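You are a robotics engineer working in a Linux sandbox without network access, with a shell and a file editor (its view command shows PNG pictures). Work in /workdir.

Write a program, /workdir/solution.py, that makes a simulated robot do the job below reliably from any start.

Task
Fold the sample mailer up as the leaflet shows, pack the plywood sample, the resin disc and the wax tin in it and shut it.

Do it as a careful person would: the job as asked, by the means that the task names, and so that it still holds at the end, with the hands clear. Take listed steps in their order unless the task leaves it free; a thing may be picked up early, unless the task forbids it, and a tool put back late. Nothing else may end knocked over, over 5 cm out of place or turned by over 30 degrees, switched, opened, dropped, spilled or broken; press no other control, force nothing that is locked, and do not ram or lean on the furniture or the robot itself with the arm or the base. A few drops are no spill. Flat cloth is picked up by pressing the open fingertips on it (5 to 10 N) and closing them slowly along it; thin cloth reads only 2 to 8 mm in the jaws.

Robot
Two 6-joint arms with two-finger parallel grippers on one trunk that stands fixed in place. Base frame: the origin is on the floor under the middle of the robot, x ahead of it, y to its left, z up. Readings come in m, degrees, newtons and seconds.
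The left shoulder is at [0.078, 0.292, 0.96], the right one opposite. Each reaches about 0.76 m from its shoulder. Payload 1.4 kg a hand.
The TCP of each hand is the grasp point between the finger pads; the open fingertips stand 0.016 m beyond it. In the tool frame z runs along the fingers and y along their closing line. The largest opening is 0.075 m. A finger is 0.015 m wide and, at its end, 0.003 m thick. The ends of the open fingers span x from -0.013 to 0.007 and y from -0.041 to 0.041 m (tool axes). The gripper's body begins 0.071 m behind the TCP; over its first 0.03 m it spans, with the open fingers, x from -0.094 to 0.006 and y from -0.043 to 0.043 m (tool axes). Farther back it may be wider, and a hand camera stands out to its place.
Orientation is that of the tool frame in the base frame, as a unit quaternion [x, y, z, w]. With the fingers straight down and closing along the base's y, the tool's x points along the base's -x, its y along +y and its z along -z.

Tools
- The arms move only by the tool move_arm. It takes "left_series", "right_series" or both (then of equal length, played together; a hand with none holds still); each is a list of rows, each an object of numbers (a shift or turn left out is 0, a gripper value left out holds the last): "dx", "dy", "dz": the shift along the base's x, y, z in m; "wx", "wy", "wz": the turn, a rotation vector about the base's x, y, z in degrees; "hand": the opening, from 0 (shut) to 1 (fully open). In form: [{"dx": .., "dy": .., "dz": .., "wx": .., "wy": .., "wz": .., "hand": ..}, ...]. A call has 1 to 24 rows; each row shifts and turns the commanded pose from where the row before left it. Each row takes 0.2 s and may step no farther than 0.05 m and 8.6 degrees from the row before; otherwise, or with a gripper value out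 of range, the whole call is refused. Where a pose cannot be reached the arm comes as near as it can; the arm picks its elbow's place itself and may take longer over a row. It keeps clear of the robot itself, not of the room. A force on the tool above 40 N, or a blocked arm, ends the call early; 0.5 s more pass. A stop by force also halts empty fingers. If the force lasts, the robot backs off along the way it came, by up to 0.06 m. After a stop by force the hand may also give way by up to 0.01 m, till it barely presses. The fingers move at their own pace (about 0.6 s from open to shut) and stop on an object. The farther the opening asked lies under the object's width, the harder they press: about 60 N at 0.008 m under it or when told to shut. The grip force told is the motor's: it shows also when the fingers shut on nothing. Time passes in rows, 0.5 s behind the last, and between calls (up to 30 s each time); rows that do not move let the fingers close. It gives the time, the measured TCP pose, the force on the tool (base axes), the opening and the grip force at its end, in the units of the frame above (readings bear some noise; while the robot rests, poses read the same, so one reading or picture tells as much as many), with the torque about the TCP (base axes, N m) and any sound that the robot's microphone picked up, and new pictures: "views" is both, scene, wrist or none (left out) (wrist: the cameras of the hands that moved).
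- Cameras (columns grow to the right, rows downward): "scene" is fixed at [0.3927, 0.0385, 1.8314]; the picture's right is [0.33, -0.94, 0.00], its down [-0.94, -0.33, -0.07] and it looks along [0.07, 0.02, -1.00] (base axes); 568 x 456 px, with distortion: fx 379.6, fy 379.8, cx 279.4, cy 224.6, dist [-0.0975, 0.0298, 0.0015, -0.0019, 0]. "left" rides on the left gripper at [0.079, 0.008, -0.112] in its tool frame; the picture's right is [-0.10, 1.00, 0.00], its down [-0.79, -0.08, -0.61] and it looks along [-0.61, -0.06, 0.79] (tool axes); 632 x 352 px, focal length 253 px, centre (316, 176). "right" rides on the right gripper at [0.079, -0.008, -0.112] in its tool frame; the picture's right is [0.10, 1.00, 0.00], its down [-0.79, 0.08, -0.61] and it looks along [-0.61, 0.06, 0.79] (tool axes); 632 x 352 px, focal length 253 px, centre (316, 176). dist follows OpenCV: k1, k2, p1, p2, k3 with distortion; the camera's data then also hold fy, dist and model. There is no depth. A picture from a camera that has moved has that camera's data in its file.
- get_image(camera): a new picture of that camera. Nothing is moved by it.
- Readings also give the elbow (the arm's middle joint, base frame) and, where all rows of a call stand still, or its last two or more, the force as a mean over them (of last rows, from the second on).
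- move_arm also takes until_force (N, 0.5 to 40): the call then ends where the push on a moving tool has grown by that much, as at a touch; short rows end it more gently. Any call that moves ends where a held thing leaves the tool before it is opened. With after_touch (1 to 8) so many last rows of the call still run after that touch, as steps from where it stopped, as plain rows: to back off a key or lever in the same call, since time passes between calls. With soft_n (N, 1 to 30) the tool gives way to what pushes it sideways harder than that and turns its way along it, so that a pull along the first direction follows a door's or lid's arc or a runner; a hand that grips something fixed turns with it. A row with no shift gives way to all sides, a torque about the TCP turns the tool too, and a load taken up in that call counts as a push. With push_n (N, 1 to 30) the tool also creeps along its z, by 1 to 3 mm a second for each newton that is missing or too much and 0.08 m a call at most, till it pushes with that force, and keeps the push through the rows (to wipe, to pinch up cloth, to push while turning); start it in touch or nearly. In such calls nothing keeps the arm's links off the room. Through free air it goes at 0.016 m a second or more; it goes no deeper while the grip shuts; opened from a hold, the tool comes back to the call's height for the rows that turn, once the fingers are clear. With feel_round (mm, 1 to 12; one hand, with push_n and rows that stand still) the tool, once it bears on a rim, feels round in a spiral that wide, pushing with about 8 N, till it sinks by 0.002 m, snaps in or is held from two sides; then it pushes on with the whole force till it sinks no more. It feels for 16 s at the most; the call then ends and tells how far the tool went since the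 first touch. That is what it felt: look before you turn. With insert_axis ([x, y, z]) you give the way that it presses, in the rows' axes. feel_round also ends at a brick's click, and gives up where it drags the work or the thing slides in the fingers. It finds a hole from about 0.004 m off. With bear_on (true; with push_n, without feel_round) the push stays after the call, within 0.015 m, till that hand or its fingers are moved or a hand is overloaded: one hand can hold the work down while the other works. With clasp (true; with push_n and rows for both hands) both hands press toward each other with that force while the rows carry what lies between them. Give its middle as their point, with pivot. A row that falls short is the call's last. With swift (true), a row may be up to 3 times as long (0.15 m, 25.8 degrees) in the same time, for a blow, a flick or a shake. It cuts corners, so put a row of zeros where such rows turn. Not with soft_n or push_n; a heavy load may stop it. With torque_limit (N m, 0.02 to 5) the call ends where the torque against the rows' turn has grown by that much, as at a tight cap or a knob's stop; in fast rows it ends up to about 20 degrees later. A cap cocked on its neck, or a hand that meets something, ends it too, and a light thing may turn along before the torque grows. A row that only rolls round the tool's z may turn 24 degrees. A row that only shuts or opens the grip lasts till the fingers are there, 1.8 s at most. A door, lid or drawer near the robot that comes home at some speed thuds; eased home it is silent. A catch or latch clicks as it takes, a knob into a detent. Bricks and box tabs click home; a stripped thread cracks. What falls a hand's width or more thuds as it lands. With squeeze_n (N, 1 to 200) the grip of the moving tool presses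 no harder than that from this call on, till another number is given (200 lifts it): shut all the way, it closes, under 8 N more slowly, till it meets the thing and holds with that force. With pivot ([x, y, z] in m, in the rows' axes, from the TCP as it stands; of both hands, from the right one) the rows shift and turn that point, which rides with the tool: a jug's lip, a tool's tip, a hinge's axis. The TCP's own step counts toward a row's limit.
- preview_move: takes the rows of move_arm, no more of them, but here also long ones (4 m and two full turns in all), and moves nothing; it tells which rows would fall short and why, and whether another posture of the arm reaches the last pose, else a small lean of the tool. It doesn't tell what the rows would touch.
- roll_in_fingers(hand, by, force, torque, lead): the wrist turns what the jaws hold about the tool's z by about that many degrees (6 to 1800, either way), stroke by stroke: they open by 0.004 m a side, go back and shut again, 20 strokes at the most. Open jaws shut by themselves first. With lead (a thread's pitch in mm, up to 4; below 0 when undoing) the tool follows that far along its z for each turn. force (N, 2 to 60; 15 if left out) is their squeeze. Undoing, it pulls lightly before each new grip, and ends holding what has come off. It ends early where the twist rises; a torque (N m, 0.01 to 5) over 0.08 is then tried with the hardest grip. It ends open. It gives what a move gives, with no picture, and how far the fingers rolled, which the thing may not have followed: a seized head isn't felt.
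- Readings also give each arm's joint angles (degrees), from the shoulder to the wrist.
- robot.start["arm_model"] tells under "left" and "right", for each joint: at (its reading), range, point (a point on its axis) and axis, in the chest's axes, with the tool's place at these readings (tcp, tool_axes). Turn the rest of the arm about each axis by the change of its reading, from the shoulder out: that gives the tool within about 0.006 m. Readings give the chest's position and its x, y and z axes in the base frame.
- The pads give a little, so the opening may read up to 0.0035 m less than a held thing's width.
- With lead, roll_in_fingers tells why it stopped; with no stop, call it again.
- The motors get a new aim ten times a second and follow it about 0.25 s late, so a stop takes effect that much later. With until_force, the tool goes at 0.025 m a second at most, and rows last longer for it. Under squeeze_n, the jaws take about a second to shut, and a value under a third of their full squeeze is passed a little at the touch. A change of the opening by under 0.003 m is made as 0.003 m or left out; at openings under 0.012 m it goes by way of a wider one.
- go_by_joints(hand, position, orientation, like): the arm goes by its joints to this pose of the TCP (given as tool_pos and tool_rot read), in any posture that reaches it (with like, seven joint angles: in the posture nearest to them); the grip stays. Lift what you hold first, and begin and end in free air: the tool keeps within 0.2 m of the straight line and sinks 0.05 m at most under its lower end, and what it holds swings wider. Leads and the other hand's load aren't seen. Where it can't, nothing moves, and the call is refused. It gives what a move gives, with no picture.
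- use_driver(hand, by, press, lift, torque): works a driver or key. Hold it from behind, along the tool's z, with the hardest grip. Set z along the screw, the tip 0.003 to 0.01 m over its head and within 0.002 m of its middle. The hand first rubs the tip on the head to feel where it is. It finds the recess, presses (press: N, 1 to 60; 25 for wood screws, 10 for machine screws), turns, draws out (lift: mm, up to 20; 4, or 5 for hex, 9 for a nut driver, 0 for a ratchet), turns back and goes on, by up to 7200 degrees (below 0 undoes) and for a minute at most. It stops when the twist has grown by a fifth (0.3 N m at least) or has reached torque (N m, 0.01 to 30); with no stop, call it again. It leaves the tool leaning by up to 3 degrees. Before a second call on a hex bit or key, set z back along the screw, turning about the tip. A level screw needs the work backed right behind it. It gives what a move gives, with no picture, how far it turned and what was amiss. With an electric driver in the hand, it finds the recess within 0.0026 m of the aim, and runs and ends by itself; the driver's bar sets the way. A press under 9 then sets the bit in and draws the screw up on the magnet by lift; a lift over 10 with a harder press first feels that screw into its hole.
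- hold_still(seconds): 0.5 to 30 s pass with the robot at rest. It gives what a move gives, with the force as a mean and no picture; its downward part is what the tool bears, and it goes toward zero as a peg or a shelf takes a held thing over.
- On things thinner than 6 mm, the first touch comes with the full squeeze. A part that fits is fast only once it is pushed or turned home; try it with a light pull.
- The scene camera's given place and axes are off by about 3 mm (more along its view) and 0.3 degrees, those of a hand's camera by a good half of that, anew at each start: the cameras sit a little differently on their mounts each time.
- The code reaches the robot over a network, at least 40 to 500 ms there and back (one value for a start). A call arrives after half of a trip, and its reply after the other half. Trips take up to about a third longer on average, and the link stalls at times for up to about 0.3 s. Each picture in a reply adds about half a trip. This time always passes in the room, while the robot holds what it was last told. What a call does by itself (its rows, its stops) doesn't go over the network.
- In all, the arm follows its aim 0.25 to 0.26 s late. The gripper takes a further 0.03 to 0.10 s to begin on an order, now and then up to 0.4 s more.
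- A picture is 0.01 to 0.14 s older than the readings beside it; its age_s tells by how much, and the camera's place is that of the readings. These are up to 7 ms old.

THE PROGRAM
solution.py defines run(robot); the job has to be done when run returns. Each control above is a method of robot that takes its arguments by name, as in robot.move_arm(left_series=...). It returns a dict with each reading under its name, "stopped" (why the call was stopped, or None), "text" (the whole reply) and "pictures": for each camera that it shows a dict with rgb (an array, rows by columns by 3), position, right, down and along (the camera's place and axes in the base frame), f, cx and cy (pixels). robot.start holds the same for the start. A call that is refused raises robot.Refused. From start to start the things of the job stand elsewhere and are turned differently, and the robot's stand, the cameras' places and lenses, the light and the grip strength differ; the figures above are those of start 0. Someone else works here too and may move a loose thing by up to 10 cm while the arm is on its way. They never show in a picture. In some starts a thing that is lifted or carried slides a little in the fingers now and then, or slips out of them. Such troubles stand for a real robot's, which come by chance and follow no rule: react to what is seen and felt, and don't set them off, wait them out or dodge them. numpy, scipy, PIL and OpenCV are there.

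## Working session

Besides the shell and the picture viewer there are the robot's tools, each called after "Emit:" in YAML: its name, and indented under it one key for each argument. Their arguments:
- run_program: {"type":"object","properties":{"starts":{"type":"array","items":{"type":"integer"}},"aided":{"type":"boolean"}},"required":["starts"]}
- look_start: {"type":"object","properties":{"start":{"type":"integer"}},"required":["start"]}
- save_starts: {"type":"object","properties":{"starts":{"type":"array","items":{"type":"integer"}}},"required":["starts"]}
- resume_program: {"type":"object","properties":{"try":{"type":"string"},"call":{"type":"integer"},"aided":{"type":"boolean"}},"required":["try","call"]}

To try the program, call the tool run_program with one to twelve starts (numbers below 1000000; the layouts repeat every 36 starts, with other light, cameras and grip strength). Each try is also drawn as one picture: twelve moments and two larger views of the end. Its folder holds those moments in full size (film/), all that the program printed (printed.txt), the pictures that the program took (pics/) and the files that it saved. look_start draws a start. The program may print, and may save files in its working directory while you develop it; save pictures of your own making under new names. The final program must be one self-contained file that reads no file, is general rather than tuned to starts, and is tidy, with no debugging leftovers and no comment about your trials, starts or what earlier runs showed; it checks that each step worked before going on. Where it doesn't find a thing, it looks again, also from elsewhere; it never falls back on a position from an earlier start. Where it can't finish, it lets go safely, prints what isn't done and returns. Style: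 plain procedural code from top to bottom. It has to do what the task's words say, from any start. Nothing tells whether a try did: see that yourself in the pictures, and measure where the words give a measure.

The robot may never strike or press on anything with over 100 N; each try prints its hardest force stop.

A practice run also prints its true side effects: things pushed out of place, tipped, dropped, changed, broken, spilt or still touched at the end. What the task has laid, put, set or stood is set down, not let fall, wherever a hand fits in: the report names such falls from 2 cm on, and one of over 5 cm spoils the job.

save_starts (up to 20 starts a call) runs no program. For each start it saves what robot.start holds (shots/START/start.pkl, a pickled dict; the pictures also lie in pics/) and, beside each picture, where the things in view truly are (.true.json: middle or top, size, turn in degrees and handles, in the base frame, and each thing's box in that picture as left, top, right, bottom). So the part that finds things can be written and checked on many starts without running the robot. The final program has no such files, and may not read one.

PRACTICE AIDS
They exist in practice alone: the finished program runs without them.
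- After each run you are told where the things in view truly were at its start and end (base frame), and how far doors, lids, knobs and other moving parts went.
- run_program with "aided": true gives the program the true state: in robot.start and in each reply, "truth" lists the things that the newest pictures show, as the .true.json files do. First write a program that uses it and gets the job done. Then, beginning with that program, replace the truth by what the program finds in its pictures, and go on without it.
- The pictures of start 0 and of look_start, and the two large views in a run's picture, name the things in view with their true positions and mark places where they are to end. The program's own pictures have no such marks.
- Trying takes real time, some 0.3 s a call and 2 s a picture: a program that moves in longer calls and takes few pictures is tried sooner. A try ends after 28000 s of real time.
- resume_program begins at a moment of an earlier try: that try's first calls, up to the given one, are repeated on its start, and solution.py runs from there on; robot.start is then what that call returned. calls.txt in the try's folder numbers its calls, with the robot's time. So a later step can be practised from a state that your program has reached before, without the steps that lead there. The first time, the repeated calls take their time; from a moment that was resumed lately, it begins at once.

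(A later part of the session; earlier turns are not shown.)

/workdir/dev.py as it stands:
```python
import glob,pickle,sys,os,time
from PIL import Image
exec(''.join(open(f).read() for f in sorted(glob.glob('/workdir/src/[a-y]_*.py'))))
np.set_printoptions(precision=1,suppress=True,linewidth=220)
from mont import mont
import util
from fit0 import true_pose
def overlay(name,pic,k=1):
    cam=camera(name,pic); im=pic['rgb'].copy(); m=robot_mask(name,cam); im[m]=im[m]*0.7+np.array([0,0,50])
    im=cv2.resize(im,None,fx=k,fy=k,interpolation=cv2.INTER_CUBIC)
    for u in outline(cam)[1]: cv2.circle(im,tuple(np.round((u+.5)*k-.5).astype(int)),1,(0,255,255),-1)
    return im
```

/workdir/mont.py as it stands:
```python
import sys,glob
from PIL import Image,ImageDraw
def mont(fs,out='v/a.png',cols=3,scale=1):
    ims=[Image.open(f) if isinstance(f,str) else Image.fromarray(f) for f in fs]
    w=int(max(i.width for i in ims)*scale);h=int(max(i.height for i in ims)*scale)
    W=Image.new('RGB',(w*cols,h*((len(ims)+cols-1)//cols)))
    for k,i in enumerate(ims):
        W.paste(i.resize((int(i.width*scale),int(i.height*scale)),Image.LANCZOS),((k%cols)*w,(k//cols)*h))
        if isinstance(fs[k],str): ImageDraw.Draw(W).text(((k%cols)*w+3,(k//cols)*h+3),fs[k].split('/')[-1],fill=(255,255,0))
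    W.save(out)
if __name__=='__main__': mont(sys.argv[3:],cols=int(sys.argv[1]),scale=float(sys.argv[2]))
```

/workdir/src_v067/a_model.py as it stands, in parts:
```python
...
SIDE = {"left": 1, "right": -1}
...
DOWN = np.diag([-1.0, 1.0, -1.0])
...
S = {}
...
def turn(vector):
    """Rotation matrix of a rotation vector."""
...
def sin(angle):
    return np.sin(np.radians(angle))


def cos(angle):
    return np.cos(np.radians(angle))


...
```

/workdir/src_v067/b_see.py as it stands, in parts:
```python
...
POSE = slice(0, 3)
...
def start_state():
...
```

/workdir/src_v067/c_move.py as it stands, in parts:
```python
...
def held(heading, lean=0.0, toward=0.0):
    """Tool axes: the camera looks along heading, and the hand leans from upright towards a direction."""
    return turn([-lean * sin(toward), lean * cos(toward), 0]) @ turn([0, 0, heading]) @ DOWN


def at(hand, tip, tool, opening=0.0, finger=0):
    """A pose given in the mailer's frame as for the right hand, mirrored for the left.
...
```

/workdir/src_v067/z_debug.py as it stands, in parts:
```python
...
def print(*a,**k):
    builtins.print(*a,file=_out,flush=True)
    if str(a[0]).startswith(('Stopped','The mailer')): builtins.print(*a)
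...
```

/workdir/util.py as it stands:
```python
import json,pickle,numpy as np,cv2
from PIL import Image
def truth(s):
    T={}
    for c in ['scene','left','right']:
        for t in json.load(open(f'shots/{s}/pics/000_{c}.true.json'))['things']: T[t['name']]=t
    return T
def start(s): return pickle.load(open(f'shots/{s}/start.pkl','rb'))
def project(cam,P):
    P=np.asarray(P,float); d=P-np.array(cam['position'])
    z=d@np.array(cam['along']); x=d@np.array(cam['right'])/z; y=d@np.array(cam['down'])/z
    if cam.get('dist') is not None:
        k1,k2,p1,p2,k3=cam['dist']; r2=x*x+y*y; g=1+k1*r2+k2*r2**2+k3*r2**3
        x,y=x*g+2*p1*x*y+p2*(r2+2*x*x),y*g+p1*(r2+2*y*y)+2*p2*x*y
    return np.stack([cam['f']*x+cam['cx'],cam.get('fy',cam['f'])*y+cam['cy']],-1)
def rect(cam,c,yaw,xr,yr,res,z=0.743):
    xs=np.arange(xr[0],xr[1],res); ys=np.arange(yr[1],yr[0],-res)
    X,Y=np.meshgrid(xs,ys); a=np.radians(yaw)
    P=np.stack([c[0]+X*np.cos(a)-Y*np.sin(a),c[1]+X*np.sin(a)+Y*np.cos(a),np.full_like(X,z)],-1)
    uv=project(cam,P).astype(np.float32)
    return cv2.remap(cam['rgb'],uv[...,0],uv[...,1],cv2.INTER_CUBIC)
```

View /workdir/runs/067_start35/film.png

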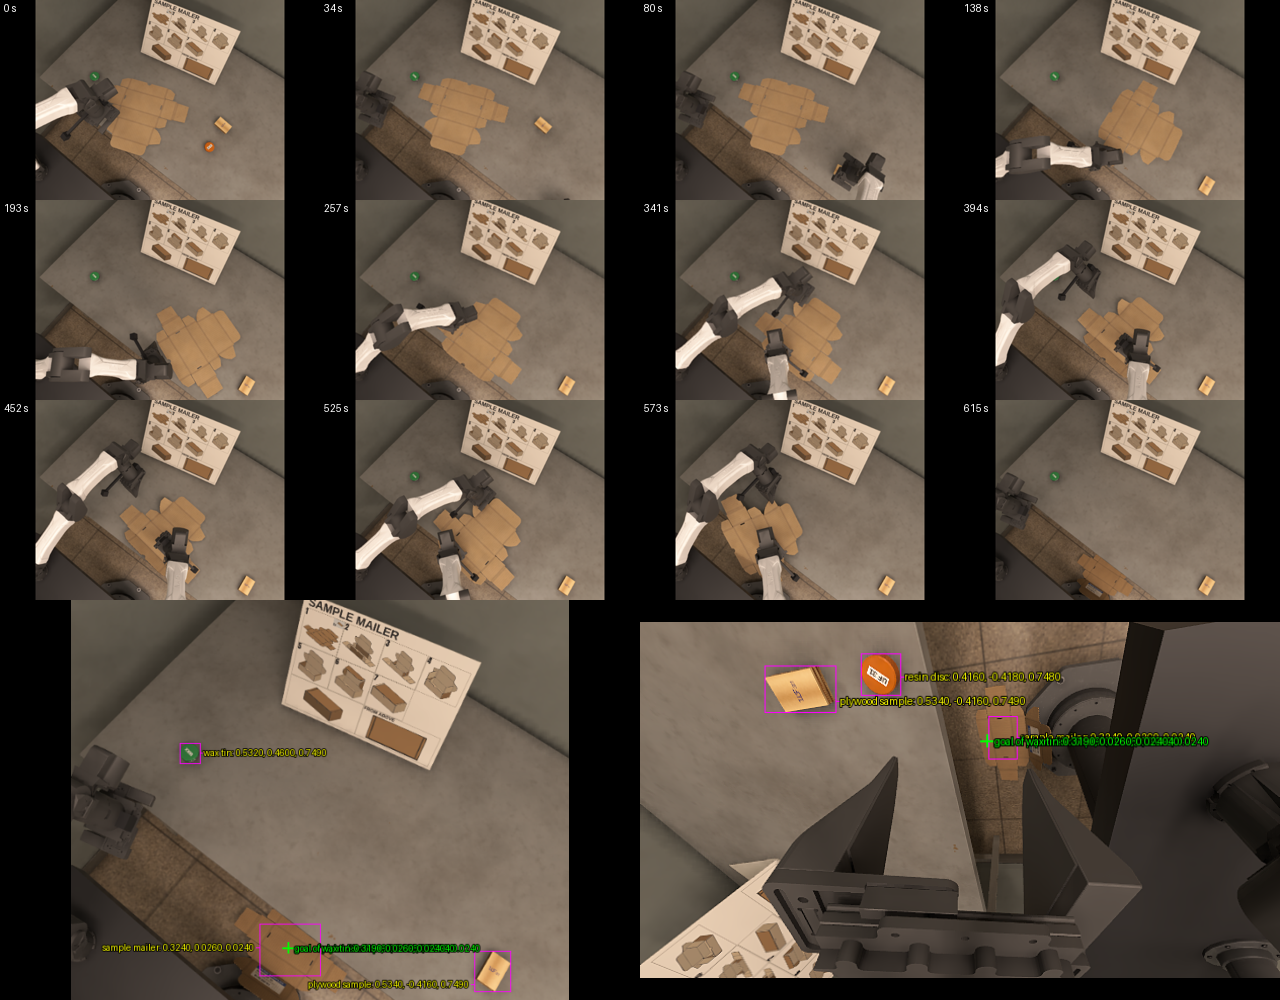

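```bash
cd /workdir && cat d13.py && python3 d13.py runs/067_start35 right 36 56 | cut -c1-200; cat mock.py | head -80
```

```text
# d13.py RUN HAND A B : aim and tip in the base frame
import sys
exec(open('/workdir/dev.py').read())
run,hand,a,b=sys.argv[1],sys.argv[2],int(sys.argv[3]),int(sys.argv[4])
start_state()
for n,sent,r,x in pickle.load(open(glob.glob(f'runs/{run}/moves.pkl')[0],'rb')):
    S['reply']=r; S['x']=x; S['sent']=sent
    if a<=n<=b:
        p,t,_=aimed(hand); P,T=true_arm(hand)[:2]
        print(n, round(r['time'],1), 'aim',p+t@TIP-[0,0,740],'tip',P+T@TIP-[0,0,740],'F',r[hand+'_force'],round(r[hand+'_opening']*1000), 'q',joints(hand),[l[:60] for l in r['text'].split('\n') if 'heard' in l or 'stopped' in l])
print(S['x'][OFFSETS[hand]],S['x'][MOUNT[hand]])
# mock.py [x y yaw] : runs solution.py on a kinematic robot; tells reach, chest, table, hand-hand and (with -p) panel gaps
import sys,os,pickle,numpy as np,traceback
args=[a for a in sys.argv[1:] if not a.startswith('-') or a[1].isdigit()]; PAN='-p' in sys.argv; VERB='-v' in sys.argv
pose=[float(a) for a in args[:3]] if args else [393,75,-89]
os.makedirs('/tmp/mock',exist_ok=True); os.chdir('/tmp/mock')
exec(open('/workdir/solution.py').read())
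import builtins; print=builtins.print
_c=open('/workdir/chk.py').read(); exec(_c[_c.index('from scipy.spatial'):_c.index('def place(')])
class Mock:
    class Refused(Exception): pass
    def __init__(s):
        s.start=pickle.load(open('/workdir/shots/15/start.pkl','rb')); s.t=0; s.n=0; s.f=dict(left=0,right=0)
        s.start['truth']=[dict(name='sample mailer',centre=[pose[0]/1000,pose[1]/1000,.741],yaw=pose[2],tilt=0)]
        s.p={h:[np.array(s.start[h+'_tool_pos'])*1000,Rotation.from_quat(s.start[h+'_tool_rot']).as_matrix(),75.] for h in HANDS}
    def reply(s,stopped=None):
        r=dict(s.start,time=s.t,stopped=stopped,text='',pictures={})
        for h,(p,t,o) in s.p.items():
            low=min((p+t@(TIP+[0,f*o/2,0]))[2] for f in(1,-1))-TABLE; s.f[h]=max(0,2-low)*5; p=p+[0,0,max(0,2-low)]
            r.update({h+'_force':[0,0,s.f[h]],h+'_tool_pos':p/1000,h+'_tool_rot':Rotation.from_matrix(t).as_quat(),h+'_opening':o/1000,h+'_joint angles':np.insert(inverse(h,p,t),2,0)})
        return r
    def move_arm(s,**k):
        ser={h:k[h+'_series'] for h in HANDS if h+'_series' in k}; n=max(map(len,ser.values())); assert 1<=n<=24
        s.t+=.6; worst={}; stop=None
        def note(key,v,lim):
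            if v<lim: worst[key]=min(worst.get(key,99),round(v))
        for i in range(n):
            s.t+=.2
            for h,rows in ser.items():
                r=rows[i]; d=np.array([r.get(a,0) for a in('dx','dy','dz')])*1000; w=np.array([r.get(a,0) for a in('wx','wy','wz')],float)
                assert np.linalg.norm(d)<=50.01 and np.linalg.norm(w)<=8.6,(d,w)
                P=s.p[h]; P[0]=P[0]+d; P[1]=turn(w)@P[1]; P[2]=r.get('hand',P[2]/75)*75
                low=min((P[0]+P[1]@(TIP+[0,f*P[2]/2,0]))[2] for f in(1,-1))-TABLE
                if 'until_force' in k and low<0: P[0][2]-=low; stop='touch'
                if 'push_n' in k and low<15: P[0][2]-=low-3
                q=inverse(h,P[0],P[1]); m=np.minimum(q-RANGE[:,0],RANGE[:,1]-q); note(f'{h[0]} j{m.argmin()+1}',m.min(),10)
                if not QUIET and (i%2==0 or i==n-1):
                    c=chest_gap(h,P); note(f'{h[0]} chest {c[1]}',c[0],32); c=table_gap(h,P); note(f'{h[0]} table {c[1]}',c[0],12)
                    if PAN:
                        for kk,v in panel_gaps(h,P,{**folds(),**LIVE},4).items(): note(f'{h[0]} {kk}',v,4)
            if not QUIET and (i%2==0 or i==n-1):
                if apart(balls('left',s.p['left']),balls('right',s.p['right']))<45:
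                    g=hands_gap(s.p['left'],s.p['right']); note(f'hands {g[1]}-{g[2]}',g[0],28)
            if stop: break
        for key in [k for k,v in worst.items() if k.endswith('/finger') and v>=-1 and any(w in k for w in ('bottom',))]: del worst[key]
        if worst and not QUIET:
            st=[f"{f.name}:{f.lineno}" for f in traceback.extract_stack() if f.filename=='<string>' and f.name not in('move','go','run','<lambda>','follow','travel','hold','let_go')][-2:]
            for kk,v in worst.items(): WARN.setdefault(st[0].split(':')[0]+'>'+st[-1] if len(st)>1 and not st[-1].startswith('press') else st[0],{}).setdefault(kk,[]).append(v)
        return s.reply(stop)
    def hold_still(s,seconds): s.t+=seconds; return s.reply()
    def get_image(s,camera): s.t+=.3; return dict(s.reply(),pictures=s.start['pictures'])
LIVE={}; QUIET=False; WARN={}
_against=against; _expect=expect; _follow=follow; FOLLOWING=[0]
def against(hand,panel,spot,angles,*a,**k):
    if FOLLOWING[0]: LIVE.clear(); LIVE.update({n.replace('right',hand):v for n,v in angles.items()})
    return _against(hand,panel,spot,angles,*a,**k)
def follow(*a,**k):
    FOLLOWING[0]=1; r=_follow(*a,**k); FOLLOWING[0]=0; LIVE.clear(); return r
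def use_picture(name,picture): return 1.0
best_guess=lambda *a:None
shoot=lambda name:None
things=tab=lambda *a:None
def find_item(item,view,near=None,reach=0,level=0): return 0.9,(S['items'].get(item,np.zeros(3)) if level<10 else np.array([*near[:2],S['x'][2]]))
holds=lambda item:True
def find_in_box(item,view): return 0.9,np.array([*(mailer_frame()[1]+mailer_frame()[0]@[*PLACE_IN_BOX[item],0])[:2],S['x'][2]])
if not VERB: say=est=lambda *a,**k:None
checkpoint=lambda:None
_press=press
def press(hand,*a,**k):
    if tip_of(hand)[2]<30: _press(hand,*a,**k)
    return True
_free_edge=free_edge
def free_edge(*a):
    p=_free_edge(*a); p[2]=max(p[2],21); return p
_take2=take
def take(reply):
    S["clicks"]+=1; return _take2(reply)
m=Mock(); begin(m); S['x'][POSE]=pose; S['edge']=210; S['leaflet']=np.zeros((len(XS),len(YS)),np.uint8)
S['items']={PLY:np.array([380,-410,90.]),DISC:np.array([280,-410,90.]),TIN:np.array([300,410,90.])}
for h in HANDS: m.p[h]=list(aside(h)); S['sent'][h]=aside(h)
S['reply']=m.reply()Traceback (most recent call last):
  File "/workdir/d13.py", line 6, in <module>
    for n,sent,r,x in pickle.load(open(glob.glob(f'runs/{run}/moves.pkl')[0],'rb')):
                                       ~~~~~~~~~~~~~~~~~~~~~~~~~~~~~~~~~~^^^
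IndexError: list index out of range
```

```bash
cd /workdir && python3 d13.py 067_start35 right 36 60 | cut -c1-200; python3 d13.py 067_start35 left 290 320 | cut -c1-200; sed -n 80,200p mock.py
```

```text
37 43.6 aim [ 762.4 -176.4    8. ] tip [ 762.2 -176.5    9.7] F [7.4, 2.0, -2.0] 0 q [ 13.8  81.3  44.6   4.6  93.3 -88.5] []
38 46.0 aim [ 634.4 -198.9    8. ] tip [ 637.2 -199.     9.3] F [3.2, 0.0, -2.2] 0 q [ 15.   56.1 101.6 -27.4  94.5 -88.1] []
39 47.3 aim [ 649.2 -196.3   70. ] tip [ 648.7 -196.8   68.7] F [-4.6, -0.9, 0.8] 0 q [ 15.   48.1  98.7 -16.1  94.5 -88.1] []
40 50.0 aim [ 589.8 -206.8   60. ] tip [ 588.2 -206.2   58.4] F [11.6, -0.3, -0.7] 72 q [  3.8  68.9  36.4  71.4  59.8 -79.5] []
42 51.6 aim [ 581.9 -218.1   31.4] tip [ 577.4 -217.5   29.4] F [-2.8, 0.3, 2.0] 72 q [  2.5  80.2  20.3  85.   59.1 -95.6] []
43 52.6 aim [ 584.4 -217.9    6.8] tip [ 584.8 -218.1   10.2] F [-2.6, 0.1, 3.3] 72 q [  2.4  83.5  18.1  83.   59.1 -95.7] []
44 57.3 aim [ 584.4 -217.9    6.8] tip [ 581.9 -209.7   19.4] F [0.9, -0.9, 13.2] 0 q [  2.2  83.9  15.9  85.3  55.8 -95.7] []
45 58.6 aim [ 579.7 -218.2   47.3] tip [ 578.9 -216.7   49. ] F [4.0, -0.5, -1.6] 0 q [  2.3  78.5  19.6  86.8  58.3 -95.9] []
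46 60.1 aim [ 577.9 -218.3   58.4] tip [ 580.2 -217.2   58.3] F [-3.5, -0.2, 0.7] 71 q [  2.4  78.2  17.9  88.1  58.8 -95.8] []
47 62.9 aim [ 633.9 -210.4    8. ] tip [ 629.9 -212.5   57.3] F [-33.8, -2.9, 29.3] 0 q [ 14.   47.8 109.1 -31.   94.7 -88.6] ['stopped in row 10 (right hand): the force on the tool passed']
48 65.3 aim [ 505.4 -230.5    8. ] tip [ 505.4 -230.6    8.7] F [-2.1, -2.3, -1.3] 0 q [ 16.6  44.1 138.4 -52.2  96.8 -86.8] []
49 66.6 aim [ 520.3 -228.2   70. ] tip [ 519.6 -228.    68.1] F [0.0, 0.1, -2.0] 0 q [ 16.1  30.2 136.1 -35.6  96.2 -86.8] []
50 69.3 aim [ 468.3 -236.3   60. ] tip [ 468.8 -236.9   60.9] F [-1.2, -0.4, 2.4] 71 q [  0.7  41.1  88.   56.8  59.3 -98.1] []
52 72.4 aim [ 640.3 -207.3    8. ] tip [ 641.8 -207.3    9.9] F [-4.0, -0.6, 2.7] 0 q [ 14.1  56.3 100.3 -25.8  94.3 -87.8] []
53 74.9 aim [ 511.9 -227.8    8. ] tip [ 513.6 -226.5    8.8] F [1.9, 0.0, -2.0] 0 q [ 16.6  44.5 136.3 -50.7  96.2 -86.4] []
54 76.2 aim [ 526.7 -225.4   70. ] tip [ 525.7 -226.4   66.7] F [-0.6, 0.0, -3.3] 0 q [ 16.   31.3 134.6 -35.1  96.  -86.4] []
55 78.8 aim [ 471.8 -234.2   60. ] tip [ 470.9 -234.7   60.4] F [0.1, 0.2, 0.5] 71 q [  0.9  39.9  90.2  52.8  59.  -92. ] []
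57 80.3 aim [ 472.8 -228.2   32. ] tip [ 472.9 -227.4   33.3] F [-1.7, -0.4, 2.1] 71 q [  1.9  44.7  88.7  51.9  59.1 -96.4] []
58 81.4 aim [ 472.8 -228.2    7. ] tip [ 472.9 -228.1    8.4] F [-0.5, 0.0, 1.7] 71 q [  1.8  47.5  90.   47.7  59.1 -96.5] []
59 83.7 aim [ 472.8 -228.2    7. ] tip [ 473.2 -227.8    7.3] F [3.7, -0.3, -0.1] 44 q [  1.8  47.4  90.4  47.1  59.1 -96.5] []
60 84.7 aim [ 472.8 -228.2   36.3] tip [ 472.4 -227.    34. ] F [-2.6, -1.1, 0.1] 44 q [  2.   44.2  89.3  51.4  59.1 -96.4] []
[ 0.9 -0.2  0.6 -3.9 -0.3  0.9] [-0.1  0.1 -0.2 -0.4  1.9 -3.1]
290 344.9 aim [612.9 123.5  47.3] tip [612.6 123.8  48.3] F [2.1, -0.9, -0.7] 60 q [18.  73.1 29.4 56.2 92.8 16.8] []
291 345.8 aim [612.9 123.5  47.3] tip [612.6 123.7  48.4] F [0.4, -0.4, -0.3] 60 q [18.  73.1 29.4 56.2 92.8 16.8] []
293 348.6 aim [600.3 152.2   5.8] tip [599.2 151.7  10.1] F [3.9, 0.6, -1.3] 0 q [ 0.8 87.7 25.1 52.  38.8 17.1] []
294 350.4 aim [605.9  95.8   5.5] tip [602.5  98.7   5.3] F [-7.3, 2.0, 1.9] 0 q [ 6.3 89.6 22.5 47.1 40.7 25.2] []
295 354.0 aim [458.8  86.7 203.3] tip [462.2  89.5 200.9] F [7.4, 1.2, -0.2] 0 q [ 9.6 28.1 92.4 34.4 43.2 29.8] []
296 357.7 aim [458.8  86.7 203.3] tip [462.   89.4 200.7] F [3.2, 0.9, -0.1] 0 q [ 9.6 28.2 92.4 34.4 43.2 29.8] []
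297 360.4 aim [596.6  86.3  79.2] tip [595.3  86.1  81.3] F [-10.2, 0.7, 1.0] 0 q [ 7.7 74.  37.3 46.  41.3 27.4] []
298 361.7 aim [600.2 156.3  65.3] tip [599.5 158.4  69.4] F [-4.7, 0.2, 2.2] 0 q [ 0.1 83.1 20.9 61.9 38.8 16.3] []
299 363.4 aim [600.2 156.3  65.3] tip [599.  158.8  68.4] F [-4.6, 0.1, 1.3] 0 q [ 0.1 83.2 20.9 61.9 38.8 16.3] []
300 364.9 aim [537.3 196.5 120. ] tip [534.5 197.8 118.2] F [2.7, 0.3, -3.3] 0 q [ 2.1 57.  49.6 67.4 61.7  8. ] []
304 368.0 aim [537.2 196.2 120. ] tip [535.9 197.5 119.5] F [-0.5, 0.2, -1.7] 0 q [ 2.1 57.  49.2 67.4 61.7  8. ] []
305 368.9 aim [537.2 196.2 120. ] tip [535.9 197.5 119.5] F [0.2, 1.0, -1.2] 0 q [ 2.1 57.  49.2 67.4 61.7  8. ] []
307 370.5 aim [537.2 196.3 120. ] tip [536.  197.6 119.6] F [-0.5, 0.0, -1.6] 0 q [ 2.1 57.  49.2 67.4 61.7  8. ] []
308 371.4 aim [537.2 196.3 120. ] tip [536.  197.6 119.7] F [0.0, -0.5, -1.0] 0 q [ 2.1 57.  49.2 67.4 61.7  8. ] []
309 372.3 aim [537.2 196.3 120. ] tip [536.  197.7 119.7] F [0.1, -0.4, -1.3] 0 q [ 2.1 57.  49.2 67.4 61.7  8. ] []
310 373.2 aim [537.2 196.3 120. ] tip [536.1 197.6 119.8] F [0.8, 0.2, -1.3] 0 q [ 2.1 57.  49.2 67.4 61.7  8. ] []
311 374.0 aim [537.2 196.3 120. ] tip [536.1 197.6 119.8] F [0.9, 0.5, -0.9] 0 q [ 2.1 57.  49.2 67.4 61.7  8. ] []
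312 374.9 aim [537.2 196.3 120. ] tip [536.1 197.7 119.9] F [1.4, 0.1, -1.2] 0 q [ 2.1 57.  49.1 67.4 61.7  8. ] []
313 375.8 aim [537.2 196.3 120. ] tip [536.1 197.7 119.9] F [0.9, -0.2, -0.2] 0 q [ 2.1 57.  49.1 67.4 61.7  8. ] []
314 376.7 aim [537.2 196.3 120. ] tip [536.1 197.7 120. ] F [0.4, -0.5, -0.7] 0 q [ 2.1 57.  49.1 67.4 61.7  8. ] []
316 379.0 aim [598.6 150.8   6.1] tip [596.8 153.    7. ] F [-3.3, 0.7, 2.0] 0 q [ 0.7 91.4 18.1 56.8 38.8 16.3] []
317 380.9 aim [604.2  94.9   5.8] tip [600.5  97.5   5.2] F [8.3, 0.9, -4.5] 0 q [ 6.4 88.6 24.8 46.  40.5 24.8] []
318 384.4 aim [502.1  86.1 118.3] tip [502.1  88.8 117.5] F [7.6, 0.4, -3.1] 0 q [ 8.7 44.7 85.5 26.7 41.5 28.1] []
319 388.1 aim [502.1  86.1 118.3] tip [501.9  88.8 117.2] F [3.2, -0.1, -0.8] 0 q [ 8.7 44.8 85.5 26.7 41.5 28.1] []
320 389.8 aim [605.7  85.   44.4] tip [600.7  84.   42.8] F [2.9, -0.9, 0.7] 0 q [ 7.8 86.2 21.4 51.3 40.9 27.1] []
[-1.1  0.2  0.1 -0.9 -1.1  0. ] [-0.2  0.   0.2  0.9  2.3 -1.5]
S['reply']=m.reply()
sel=[int(c) for a in sys.argv if a.startswith('-s') for c in a[2:]]
_ma=m.move_arm
for k,(_,stage) in enumerate(STAGES+[(0,withdraw)]):
    if k==0: continue
    QUIET=bool(sel) and k not in sel
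    if not QUIET: print('stage',k)
    stage()
    for w,d in WARN.items(): print('  ',w,{kk:min(v) for kk,v in d.items()})
    WARN.clear()
    if sel and k>=max(sel): break
print('mock ok, sim time',round(m.t))
```

```bash
cd /workdir && cat > t11.py <<'E'
exec(open('/workdir/dev.py').read())
start_state()
def reach(hand,pose):
    s=SIDE[hand]; position,tool,_=pose
    wrist = position - tool @ [44, 0, 166.3] - [60, 300 * s, 960]
    bearing = np.degrees(np.arctan2(wrist[1], wrist[0]))
    pitch, lean, roll = Rotation.from_matrix(turn([0, 0, -bearing]) @ tool @ DOWN).as_euler("YXZ", degrees=True)
    out, up = np.hypot(wrist[0], wrist[1]) + 74 * sin(pitch) - 20, wrist[2] + 74 * cos(pitch)
    return 516.24-np.hypot(out,up)
for xc in (400,420,435,448):
  S['x'][POSE]=xc,0,-90
  for y in (165,148):
    for t in ((80,54,-12),(72,53,-20),(65,52,-25),(80,54,-22)):
        print(xc,y,t,[round(reach('left',at('left',(x,y,z),held(*t)))) for x,z in((150,60),(146,5),(89,5),(84,15))], 'poke',round(reach('left',at('left',(113,y+1,2),held(90,22,-77),60,-1))))
E
python3 t11.py
```

```text
400 165 (80, 54, -12) [37, 37, 42, 43] poke 40
400 165 (72, 53, -20) [68, 67, 70, 71] poke 40
400 165 (65, 52, -25) [86, 85, 86, 87] poke 40
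400 165 (80, 54, -22) [77, 76, 78, 79] poke 40
400 148 (80, 54, -12) [54, 54, 59, 60] poke 56
400 148 (72, 53, -20) [85, 84, 87, 88] poke 56
400 148 (65, 52, -25) [103, 102, 103, 104] poke 56
400 148 (80, 54, -22) [94, 93, 95, 96] poke 56
420 165 (80, 54, -12) [17, 17, 22, 23] poke 22
420 165 (72, 53, -20) [48, 47, 50, 51] poke 22
420 165 (65, 52, -25) [66, 65, 66, 67] poke 22
420 165 (80, 54, -22) [57, 56, 58, 59] poke 22
420 148 (80, 54, -12) [34, 34, 39, 40] poke 38
420 148 (72, 53, -20) [65, 64, 67, 68] poke 38
420 148 (65, 52, -25) [83, 82, 83, 84] poke 38
420 148 (80, 54, -22) [74, 73, 75, 76] poke 38
435 165 (80, 54, -12) [2, 2, 7, 8] poke 8
435 165 (72, 53, -20) [33, 33, 35, 36] poke 8
435 165 (65, 52, -25) [51, 50, 51, 52] poke 8
435 165 (80, 54, -22) [42, 41, 43, 44] poke 8
435 148 (80, 54, -12) [19, 19, 24, 25] poke 24
435 148 (72, 53, -20) [50, 49, 52, 53] poke 24
435 148 (65, 52, -25) [68, 67, 68, 69] poke 24
435 148 (80, 54, -22) [59, 58, 60, 61] poke 24
448 165 (80, 54, -12) [-11, -11, -6, -6] poke -4
448 165 (72, 53, -20) [20, 20, 22, 23] poke -4
448 165 (65, 52, -25) [38, 37, 38, 39] poke -4
448 165 (80, 54, -22) [29, 28, 30, 31] poke -4
448 148 (80, 54, -12) [6, 6, 11, 12] poke 12
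448 148 (72, 53, -20) [37, 37, 39, 40] poke 12
448 148 (65, 52, -25) [55, 54, 55, 56] poke 12
448 148 (80, 54, -22) [46, 45, 47, 48] poke 12
```

```bash
cd /workdir && wc -l src/*.py && cat build.sh exp.py
```

```text
  160 src/a_model.py
  374 src/b_see.py
  189 src/c_move.py
  155 src/d_find.py
  327 src/e_arrange.py
  461 src/f_fold.py
  109 src/g_pack.py
  127 src/h_shut.py
   78 src/y_main.py
   91 src/z_debug.py
 2071 total
#!/bin/bash
# build.sh exp.py : development build
cd /workdir; cat src/[a-y]_*.py src/z_debug.py $1 > solution.py; python3 -m py_compile solution.py && date


def experiment(robot):
    _run(robot)
```

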